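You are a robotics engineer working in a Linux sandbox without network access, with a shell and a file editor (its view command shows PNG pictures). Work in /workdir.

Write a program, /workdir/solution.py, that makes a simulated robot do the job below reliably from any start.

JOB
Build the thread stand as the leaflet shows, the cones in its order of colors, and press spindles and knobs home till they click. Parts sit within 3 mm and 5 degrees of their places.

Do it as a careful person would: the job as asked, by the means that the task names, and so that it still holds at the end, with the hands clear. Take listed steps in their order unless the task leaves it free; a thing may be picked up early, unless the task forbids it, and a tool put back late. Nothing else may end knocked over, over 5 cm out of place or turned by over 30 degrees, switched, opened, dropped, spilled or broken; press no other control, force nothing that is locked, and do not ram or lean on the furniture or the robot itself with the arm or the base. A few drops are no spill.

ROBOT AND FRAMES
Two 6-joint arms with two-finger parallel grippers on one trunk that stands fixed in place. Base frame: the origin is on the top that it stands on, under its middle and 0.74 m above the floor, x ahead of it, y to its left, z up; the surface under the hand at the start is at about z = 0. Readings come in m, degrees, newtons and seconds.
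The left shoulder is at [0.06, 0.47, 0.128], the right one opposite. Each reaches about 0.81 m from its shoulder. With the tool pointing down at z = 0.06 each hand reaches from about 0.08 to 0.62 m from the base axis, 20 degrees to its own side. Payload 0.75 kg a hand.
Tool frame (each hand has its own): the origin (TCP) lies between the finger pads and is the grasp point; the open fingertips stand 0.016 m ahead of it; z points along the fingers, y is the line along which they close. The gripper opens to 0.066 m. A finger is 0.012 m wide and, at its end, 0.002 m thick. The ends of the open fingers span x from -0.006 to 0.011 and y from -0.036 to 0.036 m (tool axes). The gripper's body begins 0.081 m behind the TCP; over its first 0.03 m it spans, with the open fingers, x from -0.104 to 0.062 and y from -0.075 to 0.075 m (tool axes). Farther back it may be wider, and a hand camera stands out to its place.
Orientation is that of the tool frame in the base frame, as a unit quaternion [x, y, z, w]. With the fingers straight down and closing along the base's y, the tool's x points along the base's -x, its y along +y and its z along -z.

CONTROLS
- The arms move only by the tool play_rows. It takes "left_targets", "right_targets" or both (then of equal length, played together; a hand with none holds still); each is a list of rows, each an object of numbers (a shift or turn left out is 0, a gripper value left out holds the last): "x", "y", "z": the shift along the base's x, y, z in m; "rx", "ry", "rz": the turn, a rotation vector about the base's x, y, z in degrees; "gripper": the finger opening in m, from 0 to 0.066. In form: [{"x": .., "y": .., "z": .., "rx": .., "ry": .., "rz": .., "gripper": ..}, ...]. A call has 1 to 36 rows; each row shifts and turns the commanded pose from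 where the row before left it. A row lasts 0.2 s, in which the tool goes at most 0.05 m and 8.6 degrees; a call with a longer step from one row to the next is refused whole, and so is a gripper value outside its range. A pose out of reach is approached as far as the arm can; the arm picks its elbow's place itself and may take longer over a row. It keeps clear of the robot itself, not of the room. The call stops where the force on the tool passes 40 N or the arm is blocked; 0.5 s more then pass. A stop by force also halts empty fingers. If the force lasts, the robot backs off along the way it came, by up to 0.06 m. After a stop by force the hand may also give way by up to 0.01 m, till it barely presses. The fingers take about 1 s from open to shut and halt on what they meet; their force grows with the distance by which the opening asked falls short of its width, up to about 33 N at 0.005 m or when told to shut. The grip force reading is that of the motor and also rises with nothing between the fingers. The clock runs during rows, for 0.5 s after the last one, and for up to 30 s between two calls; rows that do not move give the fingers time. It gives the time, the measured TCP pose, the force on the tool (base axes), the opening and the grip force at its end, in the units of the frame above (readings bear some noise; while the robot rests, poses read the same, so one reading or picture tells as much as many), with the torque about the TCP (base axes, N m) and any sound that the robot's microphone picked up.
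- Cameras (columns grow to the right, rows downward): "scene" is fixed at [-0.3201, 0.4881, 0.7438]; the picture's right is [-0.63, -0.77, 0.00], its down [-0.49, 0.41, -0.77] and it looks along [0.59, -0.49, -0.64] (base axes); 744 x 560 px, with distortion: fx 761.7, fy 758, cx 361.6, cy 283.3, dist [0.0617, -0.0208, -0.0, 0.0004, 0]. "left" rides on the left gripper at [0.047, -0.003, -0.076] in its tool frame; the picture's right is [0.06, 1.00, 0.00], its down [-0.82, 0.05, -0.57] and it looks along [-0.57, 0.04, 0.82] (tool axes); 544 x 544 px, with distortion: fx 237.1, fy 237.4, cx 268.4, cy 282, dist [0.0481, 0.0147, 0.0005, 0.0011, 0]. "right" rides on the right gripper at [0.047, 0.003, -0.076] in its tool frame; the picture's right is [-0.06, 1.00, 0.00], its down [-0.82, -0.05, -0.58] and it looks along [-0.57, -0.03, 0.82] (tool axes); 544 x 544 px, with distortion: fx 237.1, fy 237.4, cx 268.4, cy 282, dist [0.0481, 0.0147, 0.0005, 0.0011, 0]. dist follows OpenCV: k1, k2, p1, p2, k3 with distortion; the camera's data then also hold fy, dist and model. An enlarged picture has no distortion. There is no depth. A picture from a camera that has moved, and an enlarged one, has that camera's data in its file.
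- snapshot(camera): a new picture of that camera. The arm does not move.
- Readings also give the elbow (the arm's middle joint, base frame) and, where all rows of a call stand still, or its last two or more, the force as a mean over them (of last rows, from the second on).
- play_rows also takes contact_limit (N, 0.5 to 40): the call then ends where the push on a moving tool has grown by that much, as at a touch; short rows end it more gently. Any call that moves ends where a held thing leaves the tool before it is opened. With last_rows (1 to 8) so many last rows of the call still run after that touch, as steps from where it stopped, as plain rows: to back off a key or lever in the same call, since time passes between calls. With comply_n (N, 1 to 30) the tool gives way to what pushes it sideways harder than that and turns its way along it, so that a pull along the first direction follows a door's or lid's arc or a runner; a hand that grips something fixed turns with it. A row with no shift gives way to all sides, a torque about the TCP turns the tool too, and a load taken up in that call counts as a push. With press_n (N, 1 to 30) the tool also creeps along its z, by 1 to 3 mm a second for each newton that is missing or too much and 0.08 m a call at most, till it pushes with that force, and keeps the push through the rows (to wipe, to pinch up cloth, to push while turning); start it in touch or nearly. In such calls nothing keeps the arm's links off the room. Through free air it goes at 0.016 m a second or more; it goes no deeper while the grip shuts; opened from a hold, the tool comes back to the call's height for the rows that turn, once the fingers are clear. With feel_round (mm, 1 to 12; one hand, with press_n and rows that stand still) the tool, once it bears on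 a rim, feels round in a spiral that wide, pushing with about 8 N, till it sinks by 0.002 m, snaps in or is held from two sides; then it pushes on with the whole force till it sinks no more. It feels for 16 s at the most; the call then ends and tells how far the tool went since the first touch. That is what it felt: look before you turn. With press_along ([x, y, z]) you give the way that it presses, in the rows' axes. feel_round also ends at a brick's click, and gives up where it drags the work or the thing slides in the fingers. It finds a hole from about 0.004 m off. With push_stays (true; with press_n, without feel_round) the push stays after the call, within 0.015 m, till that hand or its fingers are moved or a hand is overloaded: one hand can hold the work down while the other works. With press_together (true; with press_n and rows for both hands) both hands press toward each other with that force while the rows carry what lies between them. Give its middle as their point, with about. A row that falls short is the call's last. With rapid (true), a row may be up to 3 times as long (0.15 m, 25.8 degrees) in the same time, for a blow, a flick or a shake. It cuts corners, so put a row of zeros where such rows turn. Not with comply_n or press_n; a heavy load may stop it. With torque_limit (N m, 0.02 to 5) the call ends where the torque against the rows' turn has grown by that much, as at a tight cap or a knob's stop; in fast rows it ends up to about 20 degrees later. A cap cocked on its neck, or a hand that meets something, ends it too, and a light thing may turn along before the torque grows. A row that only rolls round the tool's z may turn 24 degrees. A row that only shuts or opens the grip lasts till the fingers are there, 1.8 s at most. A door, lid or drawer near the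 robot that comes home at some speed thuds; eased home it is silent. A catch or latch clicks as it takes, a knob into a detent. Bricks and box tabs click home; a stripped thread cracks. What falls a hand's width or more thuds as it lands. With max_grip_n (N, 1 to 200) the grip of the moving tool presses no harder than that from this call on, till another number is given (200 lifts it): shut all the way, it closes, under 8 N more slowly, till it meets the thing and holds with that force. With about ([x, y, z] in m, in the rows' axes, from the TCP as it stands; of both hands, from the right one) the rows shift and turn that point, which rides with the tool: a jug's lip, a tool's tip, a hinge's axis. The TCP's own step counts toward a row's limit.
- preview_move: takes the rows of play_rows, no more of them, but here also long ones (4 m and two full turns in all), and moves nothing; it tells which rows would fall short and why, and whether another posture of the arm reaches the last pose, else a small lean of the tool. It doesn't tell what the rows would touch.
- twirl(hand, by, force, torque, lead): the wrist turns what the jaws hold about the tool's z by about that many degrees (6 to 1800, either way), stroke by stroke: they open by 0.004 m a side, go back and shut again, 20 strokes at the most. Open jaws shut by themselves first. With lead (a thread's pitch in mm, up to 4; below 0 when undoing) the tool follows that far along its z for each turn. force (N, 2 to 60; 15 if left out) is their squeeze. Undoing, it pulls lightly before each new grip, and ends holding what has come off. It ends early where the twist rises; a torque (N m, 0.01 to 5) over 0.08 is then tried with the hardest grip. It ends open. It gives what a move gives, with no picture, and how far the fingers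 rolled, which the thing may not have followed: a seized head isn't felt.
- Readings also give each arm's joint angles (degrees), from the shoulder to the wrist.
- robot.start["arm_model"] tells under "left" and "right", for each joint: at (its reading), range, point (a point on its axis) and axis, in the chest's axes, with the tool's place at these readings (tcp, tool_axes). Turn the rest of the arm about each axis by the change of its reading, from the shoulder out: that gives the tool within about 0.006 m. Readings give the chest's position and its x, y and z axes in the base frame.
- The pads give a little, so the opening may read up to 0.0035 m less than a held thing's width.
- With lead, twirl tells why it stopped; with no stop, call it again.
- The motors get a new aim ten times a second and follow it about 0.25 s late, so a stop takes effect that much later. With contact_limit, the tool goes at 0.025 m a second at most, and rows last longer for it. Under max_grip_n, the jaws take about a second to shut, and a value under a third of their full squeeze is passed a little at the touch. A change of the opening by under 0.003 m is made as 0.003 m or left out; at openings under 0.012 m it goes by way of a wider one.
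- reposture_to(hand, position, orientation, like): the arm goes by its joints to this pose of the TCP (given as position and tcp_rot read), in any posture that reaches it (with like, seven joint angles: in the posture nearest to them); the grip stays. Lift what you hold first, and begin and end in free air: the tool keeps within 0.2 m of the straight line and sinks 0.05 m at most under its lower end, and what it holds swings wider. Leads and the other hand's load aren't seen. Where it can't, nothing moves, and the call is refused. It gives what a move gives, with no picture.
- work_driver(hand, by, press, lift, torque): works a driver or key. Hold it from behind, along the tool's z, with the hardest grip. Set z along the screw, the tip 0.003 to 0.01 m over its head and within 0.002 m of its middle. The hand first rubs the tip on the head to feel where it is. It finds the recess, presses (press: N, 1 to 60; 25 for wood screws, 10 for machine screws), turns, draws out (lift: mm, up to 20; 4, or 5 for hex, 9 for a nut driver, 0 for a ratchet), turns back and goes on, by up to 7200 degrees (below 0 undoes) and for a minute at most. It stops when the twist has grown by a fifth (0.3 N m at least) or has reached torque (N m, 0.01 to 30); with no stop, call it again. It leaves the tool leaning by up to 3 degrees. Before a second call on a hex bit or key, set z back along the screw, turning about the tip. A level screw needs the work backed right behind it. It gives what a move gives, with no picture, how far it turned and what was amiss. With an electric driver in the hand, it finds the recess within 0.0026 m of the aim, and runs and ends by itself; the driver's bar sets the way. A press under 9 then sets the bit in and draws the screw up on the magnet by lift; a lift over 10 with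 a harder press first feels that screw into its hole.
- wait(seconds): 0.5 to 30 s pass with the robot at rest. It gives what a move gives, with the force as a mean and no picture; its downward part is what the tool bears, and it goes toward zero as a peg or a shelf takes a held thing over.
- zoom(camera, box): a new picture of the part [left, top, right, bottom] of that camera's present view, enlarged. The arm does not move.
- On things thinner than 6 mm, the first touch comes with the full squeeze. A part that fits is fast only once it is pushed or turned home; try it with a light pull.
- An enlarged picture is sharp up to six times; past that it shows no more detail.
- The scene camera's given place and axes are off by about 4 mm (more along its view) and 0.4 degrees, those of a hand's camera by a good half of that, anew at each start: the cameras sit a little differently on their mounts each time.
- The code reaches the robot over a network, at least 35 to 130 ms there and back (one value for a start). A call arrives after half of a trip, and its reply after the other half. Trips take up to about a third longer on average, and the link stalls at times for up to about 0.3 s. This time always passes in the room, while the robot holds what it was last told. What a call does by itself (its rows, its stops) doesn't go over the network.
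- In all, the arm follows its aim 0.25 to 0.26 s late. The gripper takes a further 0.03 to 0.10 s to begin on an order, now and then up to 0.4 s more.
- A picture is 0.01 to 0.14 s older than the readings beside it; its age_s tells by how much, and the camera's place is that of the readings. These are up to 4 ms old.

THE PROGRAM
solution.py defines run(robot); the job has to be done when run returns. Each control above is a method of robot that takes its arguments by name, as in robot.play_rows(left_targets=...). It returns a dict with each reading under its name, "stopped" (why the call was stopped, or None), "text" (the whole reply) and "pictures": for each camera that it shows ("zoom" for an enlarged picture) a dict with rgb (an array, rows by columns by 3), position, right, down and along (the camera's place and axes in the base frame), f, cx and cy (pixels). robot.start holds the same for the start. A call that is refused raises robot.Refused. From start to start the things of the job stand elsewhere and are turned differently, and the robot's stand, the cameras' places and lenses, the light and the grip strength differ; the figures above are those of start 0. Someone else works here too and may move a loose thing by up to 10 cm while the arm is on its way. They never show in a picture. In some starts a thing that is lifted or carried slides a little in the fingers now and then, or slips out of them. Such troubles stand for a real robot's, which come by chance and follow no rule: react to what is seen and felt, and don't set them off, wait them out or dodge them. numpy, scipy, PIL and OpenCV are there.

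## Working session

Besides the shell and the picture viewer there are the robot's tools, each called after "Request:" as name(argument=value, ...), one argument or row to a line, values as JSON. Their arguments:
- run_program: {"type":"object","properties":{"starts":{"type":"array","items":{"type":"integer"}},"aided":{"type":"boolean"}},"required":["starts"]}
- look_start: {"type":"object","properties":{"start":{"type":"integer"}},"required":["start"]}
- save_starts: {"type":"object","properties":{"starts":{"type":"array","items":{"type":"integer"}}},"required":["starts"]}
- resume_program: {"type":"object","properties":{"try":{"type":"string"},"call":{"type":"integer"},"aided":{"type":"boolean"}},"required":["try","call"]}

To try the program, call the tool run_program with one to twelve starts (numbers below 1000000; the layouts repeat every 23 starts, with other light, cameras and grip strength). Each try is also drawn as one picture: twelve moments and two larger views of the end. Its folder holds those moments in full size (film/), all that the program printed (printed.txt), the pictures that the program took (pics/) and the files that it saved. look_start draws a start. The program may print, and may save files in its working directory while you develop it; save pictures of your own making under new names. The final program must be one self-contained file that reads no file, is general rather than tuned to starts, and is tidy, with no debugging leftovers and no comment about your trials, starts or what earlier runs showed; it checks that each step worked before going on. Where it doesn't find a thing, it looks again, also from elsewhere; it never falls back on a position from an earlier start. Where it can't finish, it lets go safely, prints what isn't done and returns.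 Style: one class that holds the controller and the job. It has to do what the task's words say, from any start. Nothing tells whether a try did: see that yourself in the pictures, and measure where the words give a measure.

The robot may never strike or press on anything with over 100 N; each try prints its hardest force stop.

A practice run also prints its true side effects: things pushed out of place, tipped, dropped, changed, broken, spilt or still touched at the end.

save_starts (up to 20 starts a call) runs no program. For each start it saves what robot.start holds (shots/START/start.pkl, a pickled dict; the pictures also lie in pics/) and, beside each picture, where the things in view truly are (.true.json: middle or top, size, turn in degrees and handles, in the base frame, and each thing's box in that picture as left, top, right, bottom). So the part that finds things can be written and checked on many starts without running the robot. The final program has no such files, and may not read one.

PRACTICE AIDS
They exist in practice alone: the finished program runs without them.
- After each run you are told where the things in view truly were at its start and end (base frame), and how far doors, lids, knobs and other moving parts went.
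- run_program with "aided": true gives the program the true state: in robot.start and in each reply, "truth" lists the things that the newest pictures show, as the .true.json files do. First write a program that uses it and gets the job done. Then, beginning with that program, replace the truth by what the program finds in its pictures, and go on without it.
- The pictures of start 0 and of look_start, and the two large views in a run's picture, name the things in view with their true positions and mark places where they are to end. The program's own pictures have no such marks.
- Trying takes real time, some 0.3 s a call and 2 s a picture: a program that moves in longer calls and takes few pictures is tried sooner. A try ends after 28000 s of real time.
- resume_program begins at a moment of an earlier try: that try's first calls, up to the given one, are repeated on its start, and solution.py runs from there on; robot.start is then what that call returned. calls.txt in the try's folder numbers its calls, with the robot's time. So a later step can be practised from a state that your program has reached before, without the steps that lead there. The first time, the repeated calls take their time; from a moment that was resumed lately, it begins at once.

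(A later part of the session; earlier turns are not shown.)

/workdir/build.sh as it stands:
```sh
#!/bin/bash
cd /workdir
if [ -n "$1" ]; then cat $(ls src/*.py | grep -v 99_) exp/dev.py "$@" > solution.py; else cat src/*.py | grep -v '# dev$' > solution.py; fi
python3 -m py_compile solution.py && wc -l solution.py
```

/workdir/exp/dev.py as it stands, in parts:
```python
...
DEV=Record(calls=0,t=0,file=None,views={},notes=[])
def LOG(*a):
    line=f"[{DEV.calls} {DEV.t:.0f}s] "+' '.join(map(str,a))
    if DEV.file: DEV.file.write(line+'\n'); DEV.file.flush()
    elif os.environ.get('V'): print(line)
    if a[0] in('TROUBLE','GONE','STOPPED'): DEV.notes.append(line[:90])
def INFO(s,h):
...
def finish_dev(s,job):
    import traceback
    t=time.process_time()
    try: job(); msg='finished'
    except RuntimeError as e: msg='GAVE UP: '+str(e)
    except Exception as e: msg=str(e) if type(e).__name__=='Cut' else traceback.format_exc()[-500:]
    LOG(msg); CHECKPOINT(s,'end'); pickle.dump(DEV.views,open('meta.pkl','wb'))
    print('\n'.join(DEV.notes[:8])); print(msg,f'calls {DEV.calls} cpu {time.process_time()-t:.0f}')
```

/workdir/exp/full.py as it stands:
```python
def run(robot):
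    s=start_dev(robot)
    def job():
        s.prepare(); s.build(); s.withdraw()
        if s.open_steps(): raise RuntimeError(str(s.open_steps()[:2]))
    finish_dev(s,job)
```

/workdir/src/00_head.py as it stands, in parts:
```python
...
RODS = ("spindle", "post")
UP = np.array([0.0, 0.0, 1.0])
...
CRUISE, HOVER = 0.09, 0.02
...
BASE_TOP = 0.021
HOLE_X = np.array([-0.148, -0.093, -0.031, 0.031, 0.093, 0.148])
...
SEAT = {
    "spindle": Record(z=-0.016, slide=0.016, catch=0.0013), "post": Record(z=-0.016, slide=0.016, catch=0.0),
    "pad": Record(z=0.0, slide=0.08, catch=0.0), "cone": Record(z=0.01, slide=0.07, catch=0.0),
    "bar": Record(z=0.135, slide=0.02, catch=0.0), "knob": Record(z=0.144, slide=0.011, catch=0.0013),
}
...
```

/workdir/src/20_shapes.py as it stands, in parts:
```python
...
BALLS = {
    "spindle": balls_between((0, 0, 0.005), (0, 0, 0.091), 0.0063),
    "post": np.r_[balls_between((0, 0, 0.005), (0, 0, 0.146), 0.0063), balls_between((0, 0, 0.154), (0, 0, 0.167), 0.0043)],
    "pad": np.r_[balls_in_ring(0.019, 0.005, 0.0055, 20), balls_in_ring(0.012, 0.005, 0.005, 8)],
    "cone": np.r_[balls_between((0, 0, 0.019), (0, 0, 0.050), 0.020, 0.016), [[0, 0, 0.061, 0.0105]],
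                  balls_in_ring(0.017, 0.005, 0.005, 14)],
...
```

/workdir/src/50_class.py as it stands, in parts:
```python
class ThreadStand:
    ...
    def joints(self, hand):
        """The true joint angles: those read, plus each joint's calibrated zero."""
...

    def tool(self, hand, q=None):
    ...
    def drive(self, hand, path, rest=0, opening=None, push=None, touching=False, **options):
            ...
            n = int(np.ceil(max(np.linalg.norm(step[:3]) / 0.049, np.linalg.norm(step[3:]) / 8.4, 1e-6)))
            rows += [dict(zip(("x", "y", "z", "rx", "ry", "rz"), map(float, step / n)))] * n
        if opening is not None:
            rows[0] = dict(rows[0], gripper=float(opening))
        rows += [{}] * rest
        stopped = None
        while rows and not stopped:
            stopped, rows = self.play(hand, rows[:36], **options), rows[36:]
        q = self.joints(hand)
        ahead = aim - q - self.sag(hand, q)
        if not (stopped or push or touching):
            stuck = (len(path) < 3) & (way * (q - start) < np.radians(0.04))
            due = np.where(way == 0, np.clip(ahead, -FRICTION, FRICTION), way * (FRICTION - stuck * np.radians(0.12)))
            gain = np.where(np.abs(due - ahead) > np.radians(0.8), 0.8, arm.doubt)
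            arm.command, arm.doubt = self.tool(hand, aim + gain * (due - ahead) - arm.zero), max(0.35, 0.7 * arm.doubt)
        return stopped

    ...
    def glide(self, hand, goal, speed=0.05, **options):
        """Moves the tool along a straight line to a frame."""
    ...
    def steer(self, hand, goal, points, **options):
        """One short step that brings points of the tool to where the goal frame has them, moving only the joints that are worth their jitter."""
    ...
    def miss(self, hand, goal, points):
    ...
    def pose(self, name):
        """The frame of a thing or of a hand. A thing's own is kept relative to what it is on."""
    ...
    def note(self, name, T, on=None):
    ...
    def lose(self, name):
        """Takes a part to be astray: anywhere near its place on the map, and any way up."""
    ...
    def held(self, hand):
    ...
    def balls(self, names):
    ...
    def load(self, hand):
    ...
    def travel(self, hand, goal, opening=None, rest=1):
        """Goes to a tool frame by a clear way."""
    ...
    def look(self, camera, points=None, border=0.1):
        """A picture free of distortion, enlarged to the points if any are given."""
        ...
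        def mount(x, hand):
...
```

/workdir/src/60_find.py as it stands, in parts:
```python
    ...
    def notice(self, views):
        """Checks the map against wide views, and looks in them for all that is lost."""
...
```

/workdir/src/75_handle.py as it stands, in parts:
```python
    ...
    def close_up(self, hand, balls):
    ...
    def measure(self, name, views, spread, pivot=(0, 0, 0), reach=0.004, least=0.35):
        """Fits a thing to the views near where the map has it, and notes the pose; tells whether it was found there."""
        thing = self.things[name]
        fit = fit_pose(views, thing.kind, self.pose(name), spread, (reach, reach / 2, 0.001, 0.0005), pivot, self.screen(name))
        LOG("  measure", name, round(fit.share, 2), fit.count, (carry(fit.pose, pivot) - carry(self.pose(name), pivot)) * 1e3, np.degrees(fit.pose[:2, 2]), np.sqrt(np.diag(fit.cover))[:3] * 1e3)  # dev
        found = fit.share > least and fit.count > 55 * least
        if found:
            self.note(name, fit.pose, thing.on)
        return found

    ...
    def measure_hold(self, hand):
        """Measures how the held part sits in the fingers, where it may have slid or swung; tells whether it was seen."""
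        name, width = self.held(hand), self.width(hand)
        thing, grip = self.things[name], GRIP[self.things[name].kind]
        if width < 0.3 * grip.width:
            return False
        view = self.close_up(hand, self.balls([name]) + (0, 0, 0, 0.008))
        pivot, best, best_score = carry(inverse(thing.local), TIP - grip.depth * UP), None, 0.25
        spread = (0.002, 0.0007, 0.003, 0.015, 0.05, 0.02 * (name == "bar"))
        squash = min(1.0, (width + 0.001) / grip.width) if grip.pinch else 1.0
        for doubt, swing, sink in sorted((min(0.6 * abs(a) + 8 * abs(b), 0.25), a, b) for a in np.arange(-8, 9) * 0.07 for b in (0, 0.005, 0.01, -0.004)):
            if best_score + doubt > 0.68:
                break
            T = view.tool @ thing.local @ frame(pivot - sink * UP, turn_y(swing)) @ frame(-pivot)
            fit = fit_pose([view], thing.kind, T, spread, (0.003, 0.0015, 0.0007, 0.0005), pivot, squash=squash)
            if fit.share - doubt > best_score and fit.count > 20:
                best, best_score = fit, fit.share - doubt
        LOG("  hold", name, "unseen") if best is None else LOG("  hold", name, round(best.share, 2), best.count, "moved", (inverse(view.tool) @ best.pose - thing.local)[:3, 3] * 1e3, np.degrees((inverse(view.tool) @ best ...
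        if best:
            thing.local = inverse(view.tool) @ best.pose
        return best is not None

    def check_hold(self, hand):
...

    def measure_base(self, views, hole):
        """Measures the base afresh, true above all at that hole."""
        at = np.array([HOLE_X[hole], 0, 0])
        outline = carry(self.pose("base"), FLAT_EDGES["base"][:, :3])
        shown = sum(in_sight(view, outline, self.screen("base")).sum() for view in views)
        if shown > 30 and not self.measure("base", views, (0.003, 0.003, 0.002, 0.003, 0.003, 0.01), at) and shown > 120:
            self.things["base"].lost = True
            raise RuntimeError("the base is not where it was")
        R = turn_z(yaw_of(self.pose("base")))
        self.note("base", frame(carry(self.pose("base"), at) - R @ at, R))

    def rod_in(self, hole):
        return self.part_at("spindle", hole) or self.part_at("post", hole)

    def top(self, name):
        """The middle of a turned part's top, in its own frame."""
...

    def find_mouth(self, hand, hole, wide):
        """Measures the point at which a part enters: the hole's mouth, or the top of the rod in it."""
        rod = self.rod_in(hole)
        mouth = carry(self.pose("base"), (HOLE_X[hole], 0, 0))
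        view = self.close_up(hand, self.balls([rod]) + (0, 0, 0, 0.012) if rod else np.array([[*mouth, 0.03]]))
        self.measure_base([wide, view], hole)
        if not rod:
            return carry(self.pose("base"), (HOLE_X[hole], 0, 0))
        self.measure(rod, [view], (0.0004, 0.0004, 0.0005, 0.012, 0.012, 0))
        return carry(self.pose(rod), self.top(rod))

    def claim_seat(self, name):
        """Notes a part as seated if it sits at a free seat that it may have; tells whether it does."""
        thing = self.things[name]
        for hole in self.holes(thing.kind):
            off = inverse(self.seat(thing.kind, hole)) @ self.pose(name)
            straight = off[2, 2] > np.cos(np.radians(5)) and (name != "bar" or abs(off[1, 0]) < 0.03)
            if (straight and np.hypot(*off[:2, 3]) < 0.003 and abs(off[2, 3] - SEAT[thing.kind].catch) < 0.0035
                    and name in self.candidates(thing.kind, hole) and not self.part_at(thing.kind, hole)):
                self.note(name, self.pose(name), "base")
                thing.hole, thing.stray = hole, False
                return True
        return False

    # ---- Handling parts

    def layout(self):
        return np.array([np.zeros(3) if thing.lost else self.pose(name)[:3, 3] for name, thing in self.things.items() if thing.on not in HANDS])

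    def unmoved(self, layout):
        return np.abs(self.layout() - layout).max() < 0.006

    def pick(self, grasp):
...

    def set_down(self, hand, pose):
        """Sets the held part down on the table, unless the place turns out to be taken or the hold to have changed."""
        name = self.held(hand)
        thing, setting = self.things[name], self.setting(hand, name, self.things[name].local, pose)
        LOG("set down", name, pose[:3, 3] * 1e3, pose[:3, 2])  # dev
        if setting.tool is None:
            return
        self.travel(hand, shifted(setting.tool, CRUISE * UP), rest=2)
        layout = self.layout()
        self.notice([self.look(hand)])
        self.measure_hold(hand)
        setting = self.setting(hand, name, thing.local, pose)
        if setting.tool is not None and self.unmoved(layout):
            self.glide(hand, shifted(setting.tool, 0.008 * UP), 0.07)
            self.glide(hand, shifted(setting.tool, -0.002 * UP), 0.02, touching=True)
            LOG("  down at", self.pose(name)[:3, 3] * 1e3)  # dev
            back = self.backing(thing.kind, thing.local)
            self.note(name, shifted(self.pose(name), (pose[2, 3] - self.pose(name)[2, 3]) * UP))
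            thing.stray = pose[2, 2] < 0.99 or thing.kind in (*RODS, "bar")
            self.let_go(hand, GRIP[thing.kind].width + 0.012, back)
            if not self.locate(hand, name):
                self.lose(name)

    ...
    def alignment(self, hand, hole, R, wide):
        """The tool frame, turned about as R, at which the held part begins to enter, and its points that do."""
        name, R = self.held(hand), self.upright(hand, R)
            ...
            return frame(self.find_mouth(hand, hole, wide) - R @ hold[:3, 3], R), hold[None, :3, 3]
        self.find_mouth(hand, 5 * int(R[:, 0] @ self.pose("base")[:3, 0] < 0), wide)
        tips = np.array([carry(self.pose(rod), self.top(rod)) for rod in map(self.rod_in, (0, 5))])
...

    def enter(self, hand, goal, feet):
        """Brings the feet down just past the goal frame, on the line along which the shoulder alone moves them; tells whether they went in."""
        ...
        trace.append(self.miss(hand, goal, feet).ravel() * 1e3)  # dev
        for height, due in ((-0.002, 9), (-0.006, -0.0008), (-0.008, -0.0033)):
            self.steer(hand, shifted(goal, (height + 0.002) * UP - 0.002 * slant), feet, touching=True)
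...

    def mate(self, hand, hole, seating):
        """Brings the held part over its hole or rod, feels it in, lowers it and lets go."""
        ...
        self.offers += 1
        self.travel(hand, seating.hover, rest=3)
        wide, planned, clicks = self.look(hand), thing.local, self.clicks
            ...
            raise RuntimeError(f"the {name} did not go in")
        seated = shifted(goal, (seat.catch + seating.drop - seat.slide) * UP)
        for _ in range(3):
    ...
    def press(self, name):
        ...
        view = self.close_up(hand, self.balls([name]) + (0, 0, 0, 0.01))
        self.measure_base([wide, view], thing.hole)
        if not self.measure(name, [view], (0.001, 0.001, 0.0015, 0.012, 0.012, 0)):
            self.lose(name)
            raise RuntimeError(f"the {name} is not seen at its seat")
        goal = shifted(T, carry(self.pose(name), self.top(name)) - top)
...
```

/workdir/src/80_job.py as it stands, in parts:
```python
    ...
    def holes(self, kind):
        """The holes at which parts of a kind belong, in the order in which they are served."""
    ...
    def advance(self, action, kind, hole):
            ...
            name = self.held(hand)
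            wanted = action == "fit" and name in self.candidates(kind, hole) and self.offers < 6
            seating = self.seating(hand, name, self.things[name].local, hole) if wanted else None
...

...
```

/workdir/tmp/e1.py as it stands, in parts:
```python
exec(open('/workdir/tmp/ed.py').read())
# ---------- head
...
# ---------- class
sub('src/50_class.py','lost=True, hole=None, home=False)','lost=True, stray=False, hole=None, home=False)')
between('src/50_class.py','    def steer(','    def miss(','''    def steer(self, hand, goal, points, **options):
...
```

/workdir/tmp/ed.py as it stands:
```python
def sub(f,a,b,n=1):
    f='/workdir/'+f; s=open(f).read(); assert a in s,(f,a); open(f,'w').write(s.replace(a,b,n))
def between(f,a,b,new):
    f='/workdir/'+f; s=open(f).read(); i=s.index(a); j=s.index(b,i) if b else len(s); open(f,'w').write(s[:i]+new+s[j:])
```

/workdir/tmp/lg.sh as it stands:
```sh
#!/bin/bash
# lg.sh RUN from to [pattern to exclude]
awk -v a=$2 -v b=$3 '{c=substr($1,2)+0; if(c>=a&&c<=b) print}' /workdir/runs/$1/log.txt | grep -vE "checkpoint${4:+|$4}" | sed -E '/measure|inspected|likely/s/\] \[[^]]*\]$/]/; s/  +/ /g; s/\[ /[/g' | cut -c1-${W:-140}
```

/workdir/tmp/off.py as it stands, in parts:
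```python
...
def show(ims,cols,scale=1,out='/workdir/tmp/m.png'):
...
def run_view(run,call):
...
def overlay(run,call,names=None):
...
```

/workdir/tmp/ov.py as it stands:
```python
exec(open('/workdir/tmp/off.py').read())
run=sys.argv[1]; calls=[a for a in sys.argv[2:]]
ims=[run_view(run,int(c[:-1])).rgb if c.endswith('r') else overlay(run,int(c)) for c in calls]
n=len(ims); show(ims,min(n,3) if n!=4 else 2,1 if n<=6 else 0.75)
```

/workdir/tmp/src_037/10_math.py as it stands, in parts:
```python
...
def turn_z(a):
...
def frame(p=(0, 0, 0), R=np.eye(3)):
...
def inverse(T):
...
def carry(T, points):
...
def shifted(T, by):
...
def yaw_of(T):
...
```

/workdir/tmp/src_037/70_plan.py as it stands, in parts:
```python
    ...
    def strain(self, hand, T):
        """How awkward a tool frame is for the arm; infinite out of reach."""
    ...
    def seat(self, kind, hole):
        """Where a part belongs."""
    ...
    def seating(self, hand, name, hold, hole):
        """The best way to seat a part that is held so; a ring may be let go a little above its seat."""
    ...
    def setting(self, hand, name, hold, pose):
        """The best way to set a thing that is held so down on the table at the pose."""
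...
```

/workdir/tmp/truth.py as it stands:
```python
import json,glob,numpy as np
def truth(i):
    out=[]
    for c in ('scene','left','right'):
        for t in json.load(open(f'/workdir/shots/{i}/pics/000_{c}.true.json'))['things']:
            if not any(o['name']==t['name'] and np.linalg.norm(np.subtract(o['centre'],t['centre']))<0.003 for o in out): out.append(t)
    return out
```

```bash
cd /workdir && python3 tmp/ov.py 043_start32 597 599 611 644 647 654 656 662 680; sed -n 648,654p runs/043_start32/calls.txt; grep -E "^\[65[01] " runs/043_start32/log.txt
```

```text
648 1045.5 s zoom
649 1053.3 s play_rows
650 1055.4 s play_rows
651 1059.5 s play_rows
652 1060.8 s play_rows
653 1062.7 s play_rows
654 1062.8 s zoom
[650 1055s] STOPPED stopped in row 8 (left hand): the arm was blocked; the commanded pose 
[651 1060s] STOPPED stopped in row 18 (left hand): the arm was blocked; the commanded pose
[651 1060s]   down at [ 46.68 135.2   49.89]Traceback (most recent call last):
  File "/workdir/tmp/ov.py", line 3, in <module>
    ims=[run_view(run,int(c[:-1])).rgb if c.endswith('r') else overlay(run,int(c)) for c in calls]
                                                               ~~~~~~~^^^^^^^^^^^^
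  File "<string>", line 58, in overlay
  File "<string>", line 54, in state_at
  File "<string>", line 46, in run_view
KeyError: 611
```

View /workdir/tmp/m.png

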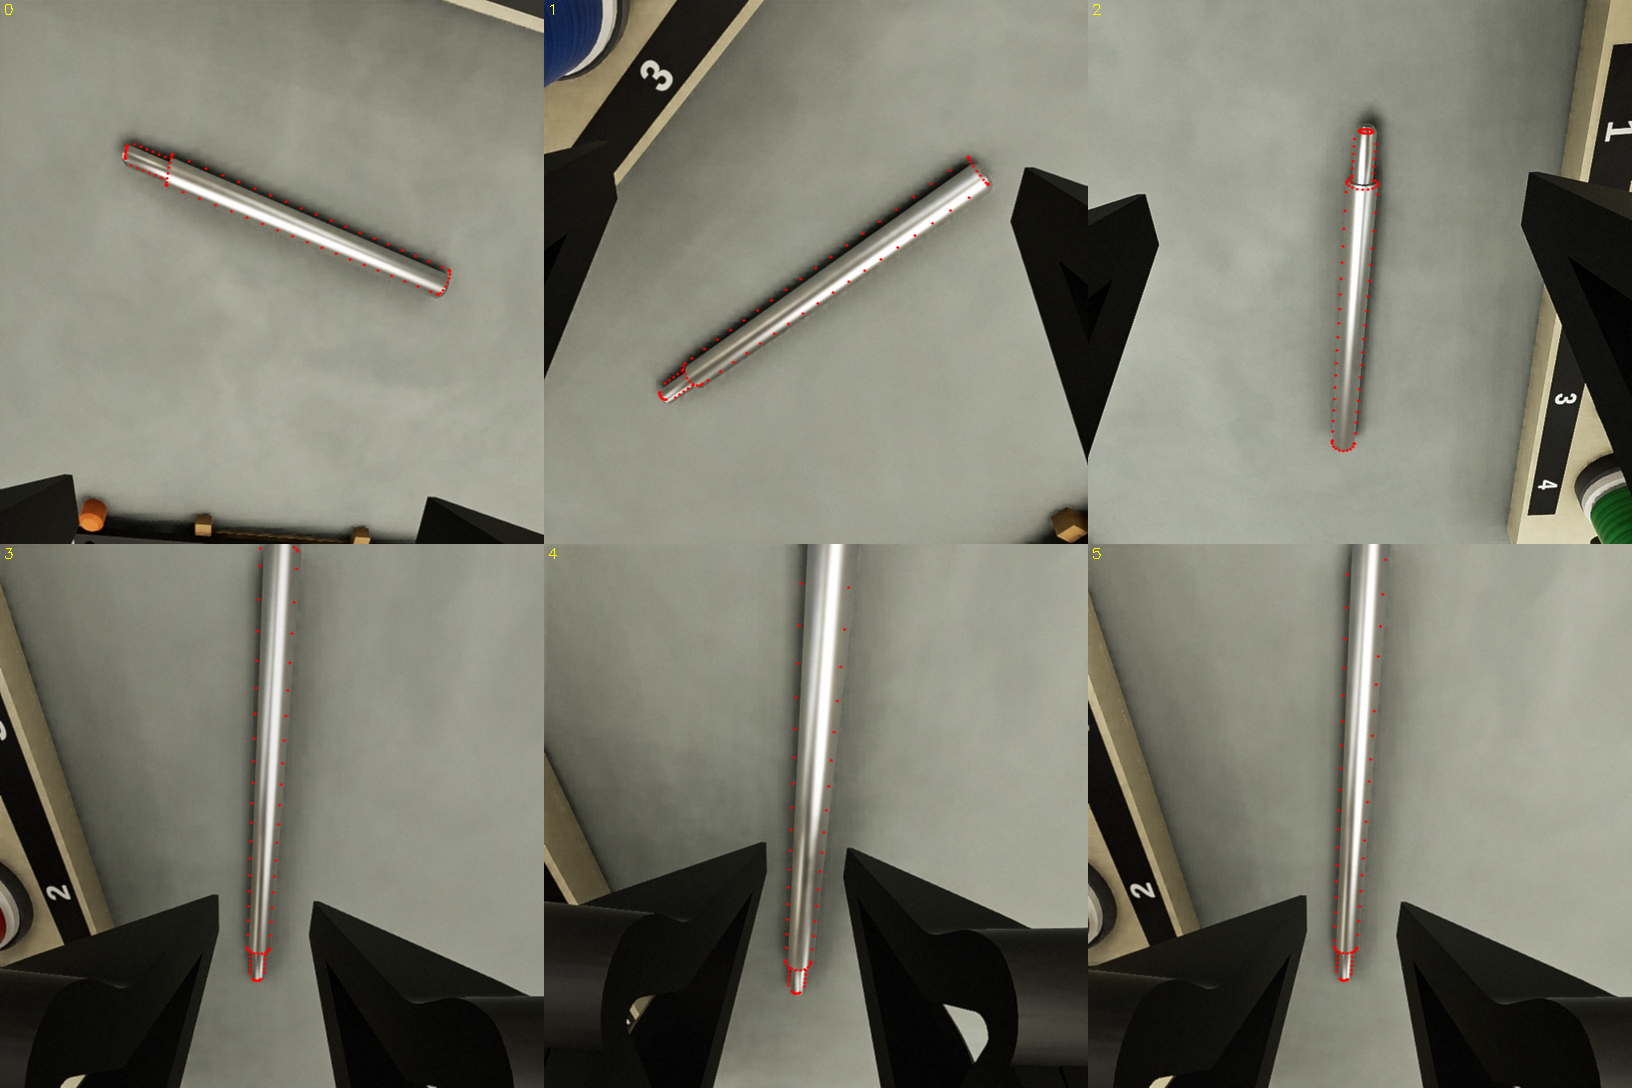

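```bash
cd /workdir && cat > tmp/ov.py <<'E'
exec(open('/workdir/tmp/off.py').read())
run=sys.argv[1]; M=pickle.load(open(f'/workdir/runs/{run}/meta.pkl','rb'))
def near(c): return min(M,key=lambda k:abs(k-c-0.1))
cs=[near(int(c.rstrip('r'))) for c in sys.argv[2:]]; print(cs)
ims=[run_view(run,k).rgb if c.endswith('r') else overlay(run,k) for c,k in zip(sys.argv[2:],cs)]
n=len(ims); show(ims,min(n,3) if n not in(4,7,8) else 4,0.8 if n<=3 else 0.65)
E
rm tmp/m.png; python3 tmp/ov.py 043_start32 597 599 644 647 654 656 662 680
```

```text
[597, 599, 644, 647, 654, 656, 662, 680]
```

View /workdir/tmp/m.png

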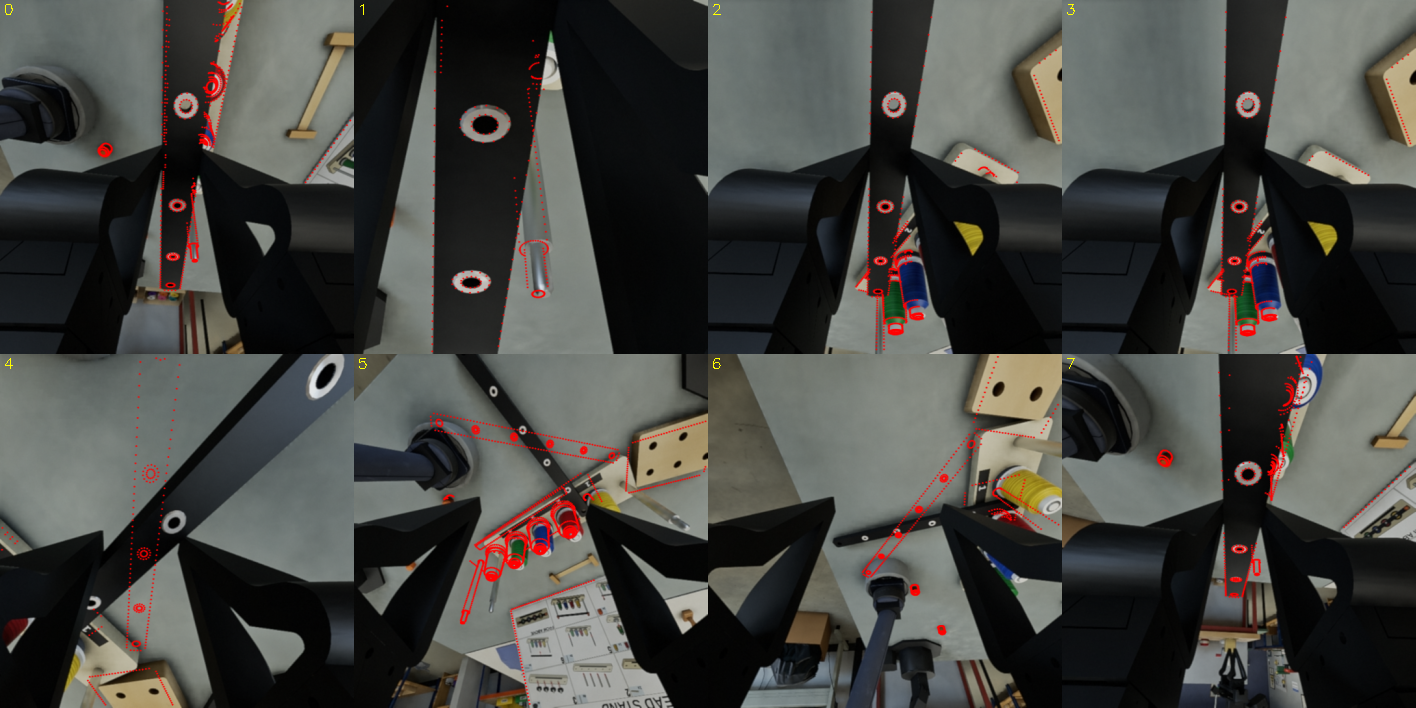

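```bash
cd /workdir && W=150 tmp/lg.sh 043_start35 412 450 'likely|at grasp|width' | head -30; echo ...;  W=150 tmp/lg.sh 043_start35 575 640 'likely|at grasp|width' | head -40
```

```text
[414 674s] hold blue cone 0.89 151 moved [0.27 0.47 0.19] [-0.08 0.15 -0. ] w 35.3
[414 674s] mate blue cone 3 cost 0.2 0
[417 680s] hold blue cone 0.91 154 moved [-0.02 -0.07 0.02] [0.02 0.05 0. ] w 35.3
[418 680s] measure base 0.85 153 [0.45 -1.45 -0.97] [-0.01 -0.08]
[418 680s] measure spindle 2 0.75 94 [-0.21 1.18 -0.11] [0.06 0.21]
[424 688s] try [0. 0.4 2. ] [0.2 1.5 0.9] [-0.2 1.4 -4.2]
[425 691s] lowered [0.71 1.53 -1.01] F[0. 1.6 4. ] w35.3 stop=None
[428 694s] measure blue cone 0.86 174 [0.52 3.28 0.18] [-0.14 -0.46]
[428 694s] TROUBLE the blue cone is not seen at its seat
[432 705s] inspected blue cone 1 0.91 [267.42 -33.65 65.04]
[436 716s] inspected blue cone 2 0.94 [267.39 -33.64 64.95]
[440 727s] inspected blue cone 3 0.93 [267.33 -33.65 65.05]
[440 727s] pick blue cone right lean 0 cost 0.3 gape 0.056 [0. 0. 80.]
[443 740s] measure blue cone 0.89 192 [-0.53 -0.07 -0.09] [-0.19 -0.46]
...
[579 936s] hold bar 0.92 166 moved [0.3 -0.28 0.03] [-0.1 0.2 0.02] w 21.0
[579 936s] mate bar 0 cost 0.0 0
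[580 939s] STOPPED stopped in row 8 (left hand): the held thing left the tool; the comman
[580 939s] TROUBLE the left hand did not get there (stopped in row 8 (left hand): the held thing left the tool; the commanded pose is now the measured
[585 945s] inspected bar 1 0.97 [450.76 78.27 16.52]
[588 952s] inspected bar 2 0.86 [450.48 78.15 17.19]
[591 961s] inspected bar 3 0.86 [450.34 78.11 16.82]
[591 961s] pick bar left lean 10 cost 0.3 gape 0.04 [0. 0. 40.]
[593 970s] measure bar 0.98 196 [-0.45 -0.05 0.2 ] [2.78 0.18]
[596 972s] measure bar 0.94 184 [0. -0.04 0.37] [2.76 0.14]
[604 983s] STOPPED stopped in row 10 (left hand): the held thing left the tool; the comma
[604 983s] TROUBLE the bar is not seen in the fingers
[609 989s] inspected bar 1 0.86 [453.12 80.03 17.06]
[612 995s] inspected bar 2 0.88 [453.2 79.98 16.88]
[616 1007s] inspected bar 3 0.91 [453.07 80.19 16.76]
[616 1007s] pick bar left lean 20 cost 1.2 gape 0.04 [0. 0. 40.]
[619 1020s] measure bar 0.99 198 [0.23 -0.12 0.54] [0.13 -0.18]
[622 1023s] measure bar 0.93 182 [-0.13 -0.33 -0.22] [0.14 -0.18]
[629 1031s] hold bar 0.87 156 moved [-0.11 -0.29 0.04] [0.1 -0. -0.04] w 21.0
[629 1031s] mate bar 0 cost 0.5 0
[632 1038s] hold bar 0.88 159 moved [1.08 0.01 2.97] [-0.08 0.03 0.03] w 21.0
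[633 1038s] measure base 0.96 48 [-0.05 0. -0.01] [0. 0.01]
[633 1038s] measure post 2 0.64 67 [-0.05 -0.07 0.66] [-0. -0.13]
```

```bash
cd /workdir && W=150 tmp/lg.sh 042_start28 286 325 'likely' | head -24; python3 tmp/ov.py 042_start28 293 294 307 311; grep -A3 "lowered" runs/043_*/log.txt | grep -B1 "measure pad" | grep lowered | sed -E 's/.*start([0-9]+).log.txt.(\[[0-9]+).*lowered/\1 \2/; s/  +/ /g' | awk '{printf "%s | ", $0} END{print ""}' | sed -E 's/stop=None//g; s/F\[[^]]*\]//g' | cut -c1-1500
```

```text
[287 497s] at grasp [-0.16 0.76 -0.37]
[288 499s] stopped stopped in row 1 (right hand): the held thing left the tool; the comma
[290 501s] pinch 44.5 1.2
[290 501s] width 44.5 1.2
[292 503s] hold pad 1 0.79 90 moved [0.24 -0.03 -0.02] [-0.06 -0.17 -0. ] w 44.5
[292 503s] mate pad 1 3 cost 1.7 0
[295 510s] hold pad 1 0.69 79 moved [-0.01 -0. -0.01] [-0.07 -0.08 0. ] w 44.5
[296 510s] measure base 0.69 157 [-0.06 0.01 -0.38] [-0.01 -0. ]
[296 510s] measure spindle 3 0.72 89 [0.16 0.25 0.38] [0.61 -0.08]
[303 520s] try [0. 0.4 1.5] [0.1 0.5 -0.1] [0.2 1.4 -1.6] [-0.6 1.8 -6.5]
[304 523s] lowered [-1.2 1.89 1.42] F[-1.1 1.8 3.3] w44.0 stop=None
[307 526s] measure pad 1 0.22 22 [0.73 -1.38 -2.11] [0.02 -0.02]
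[307 526s] TROUBLE the pad 1 is not seen at its seat
[311 537s] inspected pad 1 1 0.21 [133.93 77.64 24.21]
[312 537s] inspected pad 1 1 0.0 [107. 90. 5.]
[313 537s] inspected pad 1 1 0.77 [119.19 96.93 41.57]
[317 548s] inspected pad 1 2 0.59 [118.69 97.58 45.01]
[321 560s] inspected pad 1 3 0.64 [118.25 97.67 44.96]
[321 560s] pick pad 1 left lean 40 cost 19.1 stop [430. 300. 0.] [0. 0. 1.] gape 0.055 [0. 0. 40.]
[323 571s] measure pad 1 0.61 69 [0.2 -0.33 -0.7 ] [-56.9 6.61]
[294, 294, 307, 311]
30 [281 [0.28 0.14 0.26]  w44.4  | 30 [316 [-0.38 1.2 0.65]  w44.4  | 30 [353 [0.09 0.7 1.93]  w43.8  | 30 [383 [0.16 0.76 1.52]  w43.7  | 31 [280 [-0.03 0.09 -2.04]  w43.7  | 31 [317 [ 0.13 -0.79 -2.14]  w44.4  | 31 [348 [-0.1 -1.13 0.36]  w44.8  | 31 [385 [ 0.32 0.52 -1.13]  w43.7  | 32 [271 [-0.15 -0.2 0.56]  w44.4  | 32 [310 [ 0.08 0.3 -1.76]  w44.8  | 32 [337 [0.11 1.85 0.34]  w44.7  | 32 [374 [-1.03 -0.84 -0.49]  w44.7  | 33 [267 [ 0.35 0.05 -0.68]  w43.4  | 33 [296 [-0.04 1.34 0.07]  w43.7  | 33 [323 [ 0.03 0.15 -0.48]  w43.4  | 33 [356 [0.18 0.48 0.04]  w43.4  | 34 [298 [ 0.66 -1.6 0.52]  w44.2  | 34 [336 [-0.67 1.47 3.33]  w43.6  | 34 [364 [-0.26 0.37 -1.03]  w43.6  | 34 [392 [-0.33 0.99 -0.09]  w44.8  | 35 [266 [0.35 1.46 0.78]  w43.6  | 35 [306 [-0.03 0.08 0.89]  w43.3  | 35 [338 [ 0.55 -0.25 0.78]  w44.4  | 35 [365 [ 0.46 -0.11 -0.51]  w44.6  | 36 [264 [-0.28 -0.46 -1.71]  w43.7  | 36 [301 [ 0.51 -0.77 0.3 ]  w43.7  | 36 [330 [-0.67 0.75 1.37]  w43.9  | 36 [359 [ 0.09 1.11 -1.54]  w43.7  | 37 [266 [ 0.97 0.23 -0.94]  w43.9  | 37 [325 [ 0.5 -0.56 -1.25]  w44.2  | 37 [357 [-0.03 -0.46 -1.36]  w44.5  | 37 [386 [-0.64 -0.7 -1.03]  w44.7  | 
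```

View /workdir/tmp/m.png

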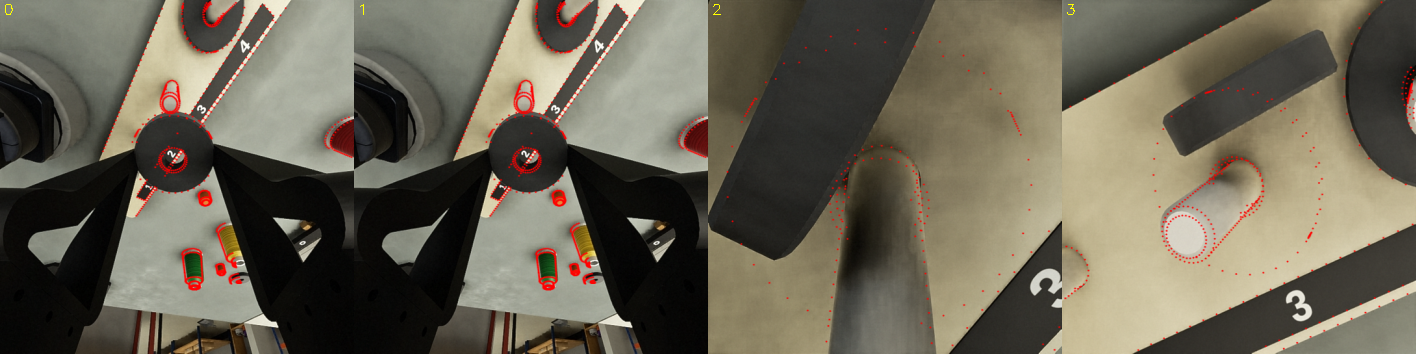

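```bash
cd /workdir && python3 - <<'E'
exec(open('tmp/ed.py').read())
f='src/75_handle.py'
between(f,'    def measure_base(self, views, hole):','    def rod_in(self','''    def slid(self, name, hold):
        """How far any point of a held part has moved since it was held so."""
        points = BALLS[self.things[name].kind][:, :3]
        return np.linalg.norm(carry(self.things[name].local, points) - carry(hold, points), axis=1).max()

    def measure_base(self, views, hole):
        """Measures the base afresh, true above all at that hole; tells whether it was seen."""
        at = np.array([HOLE_X[hole], 0, 0])
        self.things["base"].local[2, 3] = BASE_TOP
        seen = self.measure("base", views, (0.003, 0.003, 0.0008, 0.003, 0.003, 0.01), at)
        R = turn_z(yaw_of(self.pose("base")))
        self.things["base"].local = frame(carry(self.pose("base"), at) - R @ at, R)
        return seen

''')
between(f,'    def find_mouth(self','    def claim_seat(self','''    def find_mouth(self, hand, hole, wide):
        """Measures the point at which a part enters: the hole's mouth, or the top of the rod in it, which may lean."""
        rod = self.rod_in(hole)
        mouth = carry(self.pose("base"), (HOLE_X[hole], 0, 0))
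        view = self.close_up(hand, self.balls([rod]) + (0, 0, 0, 0.012) if rod else np.array([[*mouth, 0.03]]))
        seen = self.measure_base([wide, view], hole)
        if rod:
            self.note(rod, frame(self.seat(self.things[rod].kind, hole)[:3, 3], self.pose(rod)[:3, :3]), "base")
            if self.measure(rod, [view], (0.0004, 0.0004, 0.0004, 0.012, 0.012, 0), least=0.25) or (seen and self.things[rod].home):
                return carry(self.pose(rod), self.top(rod))
        if not seen:
            self.things["base"].lost = True
            raise RuntimeError("the base is not where it was")
        if rod:
            self.lose(rod)
            raise RuntimeError(f"the {rod} is not seen in its hole")
        return carry(self.pose("base"), (HOLE_X[hole], 0, 0))

    def front_post(self, R):
        """The hole of the post that lies ahead of a hand that holds the bar with these axes."""
        return 5 * int(R[:, 0] @ self.pose("base")[:3, 0] < 0)

    def measure_rear_post(self, hand, R):
        """Carries the bar past the post that will be out of sight behind the hand, and measures that post."""
        hole = 5 - self.front_post(R)
        tip = carry(self.pose(self.rod_in(hole)), self.top(self.rod_in(hole)))
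        goal = frame(tip - R @ (self.arm[hand].mount[:3, 3] + (-0.03, 0.045 * np.sign(R[0, 1]), 0.16)), R)
        if self.strain(hand, goal) < 20:
            self.travel(hand, goal, rest=3)
            self.find_mouth(hand, hole, self.look(hand))

''')
sub(f,'np.hypot(*off[:2, 3]) < 0.003 and abs(off[2, 3] - SEAT[thing.kind].catch) < 0.0035','np.hypot(*off[:2, 3]) < 0.005 and abs(off[2, 3] - catch) < 0.0027 + catch')
sub(f,'''        thing = self.things[name]
        for hole in self.holes(thing.kind):
            off''','''        thing, catch = self.things[name], SEAT[self.things[name].kind].catch
        for hole in self.holes(thing.kind):
            off''')
between(f,'    def set_down(self','            LOG("  down at"','''    def set_down(self, hand, pose):
        """Sets the held part down on the table, unless the place turns out to be taken or the hold to have changed."""
        name, layout = self.held(hand), self.layout()
        thing = self.things[name]
        planned, goal = thing.local, self.setting(hand, name, thing.local, pose).tool
        LOG("set down", name, pose[:3, 3] * 1e3, pose[:3, 2])  # dev
        if goal is None:
            return
        self.travel(hand, shifted(goal, CRUISE * UP), rest=2)
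        self.notice([self.look(hand)])
        self.measure_hold(hand)
        if self.unmoved(layout) and self.slid(name, planned) < 0.004:
            goal = goal @ planned @ inverse(thing.local)
            self.glide(hand, shifted(goal, 0.008 * UP), 0.07)
            self.glide(hand, shifted(goal, -0.002 * UP), 0.02, touching=True)
''')
sub(f,'self.find_mouth(hand, 5 * int(R[:, 0] @ self.pose("base")[:3, 0] < 0), wide)','self.find_mouth(hand, self.front_post(R), wide)')
between(f,'        for height, due in ((-0.002, 9)','    def mate(self','''        depth, reached = 0.0, 0.002
        for _ in range(6):
            self.steer(hand, shifted(goal, -depth * UP - 0.002 * slant), feet, touching=True)
            trace.append(self.miss(hand, goal, feet).ravel() * 1e3)  # dev
            before, reached = reached, self.miss(hand, goal, feet)[:, 2].mean()
            if reached < -0.0037 or (depth > 0.003 and reached > min(before - 0.0003, -0.0008)):
                break
            depth = min(depth + (0.004 if reached < 0.001 else 0.001), 0.006)
        LOG("  try", *np.round(trace, 1))  # dev
        return reached < -0.0037

''')
between(f,'        self.travel(hand, seating.hover, rest=3)','        seated = shifted(goal','''        planned, clicks = thing.local, self.clicks
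        if name == "bar":
            self.measure_rear_post(hand, seating.tool[:3, :3])
        self.travel(hand, seating.hover, rest=3)
        wide = self.look(hand)
        self.notice([wide])
        self.check_hold(hand)
        if not self.unmoved(layout) or self.slid(name, planned) > 0.008:
            return
        hold, (goal, feet) = thing.local, self.alignment(hand, hole, seating.tool[:3, :3], wide)
        entered = self.enter(hand, shifted(goal, self.luck.normal(0, min(0.0003 * self.unrest, 0.001), 3) * (1, 1, 0)), feet)
        if not (entered and (thing.kind in RODS or (self.measure_hold(hand) and self.slid(name, hold) < 0.0025))):
            self.glide(hand, shifted(goal, HOVER * UP), 0.04)
            raise RuntimeError(f"the {name} did not go in")
''')
sub(f,'for a in np.arange(-8, 9) * 0.07','for a in np.arange(-14, 15) * 0.07')
sub(f,'''        self.measure_base([wide, view], thing.hole)
        if not self.measure(name, [view], (0.001, 0.001, 0.0015, 0.012, 0.012, 0)):
            self.lose(name)
''','''        seen = self.measure_base([wide, view], thing.hole)
        if not self.measure(name, [view], (0.001, 0.001, 0.0015, 0.012, 0.012, 0)):
            self.things["base"].lost = not seen
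            self.lose(name)
''')
f='src/50_class.py'
sub(f,'''        q = self.joints(hand)
        ahead = aim''','''        if stopped and not (push or touching or "left the tool" in stopped):
            raise RuntimeError(f"the {hand} hand met something ({stopped})")
        q = self.joints(hand)
        ahead = aim''')
sub('src/80_job.py','self.offers < 6','self.offers < 10')
E
./build.sh exp/full.py; W=150 tmp/lg.sh 043_start37 340 360 | head; W=150 tmp/lg.sh 043_start32 296 326 | head -20
```

```text
2019 solution.py
[341 587s] pinch 44.699999999999996 1.8
[341 587s] width 44.699999999999996 1.8
[343 590s] hold pad 2 0.5 56 moved [0.69 -0.09 -0.65] [-0.9 0.13 0. ] w 44.7
[343 590s] mate pad 2 3 cost 1.6 0
[346 596s] hold pad 2 0.61 67 moved [0.11 0.05 -0.22] [-0.27 -0.08 0. ] w 44.7
[347 596s] measure base 0.66 138 [-0.52 -0.27 -0.33] [0.04 0.09]
[347 596s] measure spindle 2 0.85 106 [0.08 0.26 0.27] [-0.06 0.19]
[355 606s] try [0.3 0.1 1. ] [0.6 0.2 -2.1] [-0.2 0. -6.1]
[356 610s] STOPPED stopped in row 13 (right hand): the held thing left the tool; the comm
[357 612s] lowered [-0.03 -0.46 -1.36] F[-0.3 0.3 3.4] w44.5 stop=None
[308 564s] try [-0.3 0.1 0.4] [-0.5 0.8 -2.9] [-0.1 0.4 -11.2]
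[309 567s] STOPPED stopped in row 7 (right hand): the held thing left the tool; the comma
[310 570s] lowered [0.08 0.3 -1.76] F[0.6 3.7 3. ] w44.8 stop=None
[313 572s] measure pad 4 0.83 87 [0.58 0.34 -0.12] [-0.05 0.19]
[313 572s] pick pad 3 right lean 0 cost 0.7 gape 0.064 [0. 0. 40.]
[315 579s] measure pad 3 0.88 112 [-2.65 2.16 0.64] [0.05 0.02]
[318 582s] measure pad 3 0.75 94 [-0.28 0.17 0.17] [0.09 0.06]
[321 585s] at grasp [-0.33 0.66 1.03]
[323 587s] STOPPED stopped in row 1 (right hand): the held thing left the tool; the comma
[324 588s] pinch 44.699999999999996 1.2
[324 588s] width 44.699999999999996 1.2
[326 590s] hold pad 3 0.73 80 moved [0.63 -0.25 0.06] [0.33 0.35 0. ] w 44.7
[326 590s] mate pad 3 3 cost 0.7 0
```

```bash
cd /workdir && python3 - <<'E'
exec(open('tmp/ed.py').read())
f='src/75_handle.py'
between(f,'''        wide = self.look(hand)
        view = self.close_up(hand, self.balls([name]) + (0, 0, 0, 0.01))''','''            self.lose(name)
            raise RuntimeError(f"the {name} is not seen at its seat")
        goal = shifted(T''','''        wide, layout = self.look(hand), self.layout()
        self.notice([wide])
        if not self.unmoved(layout):
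            return
        view = self.close_up(hand, self.balls([name]) + (0, 0, 0, 0.01))
        self.measure_base([wide, view], thing.hole)
        if not self.measure(name, [view], (0.001, 0.001, 0.0015, 0.012, 0.012, 0)):
''')
sub('exp/dev.py',"if a[0] in('TROUBLE','GONE','STOPPED'): DEV.notes.append(line[:90])","if a[0] in('TROUBLE','GONE','STOPPED') and not(a[0]=='STOPPED' and 'left the tool' in line): DEV.notes.append(line[:70].replace('TROUBLE the ',''))")
sub('exp/dev.py',"print('\\n'.join(DEV.notes[:8]))","print('; '.join(DEV.notes[:10]))")
E
./build.sh exp/full.py
```

```text
2021 solution.py
```

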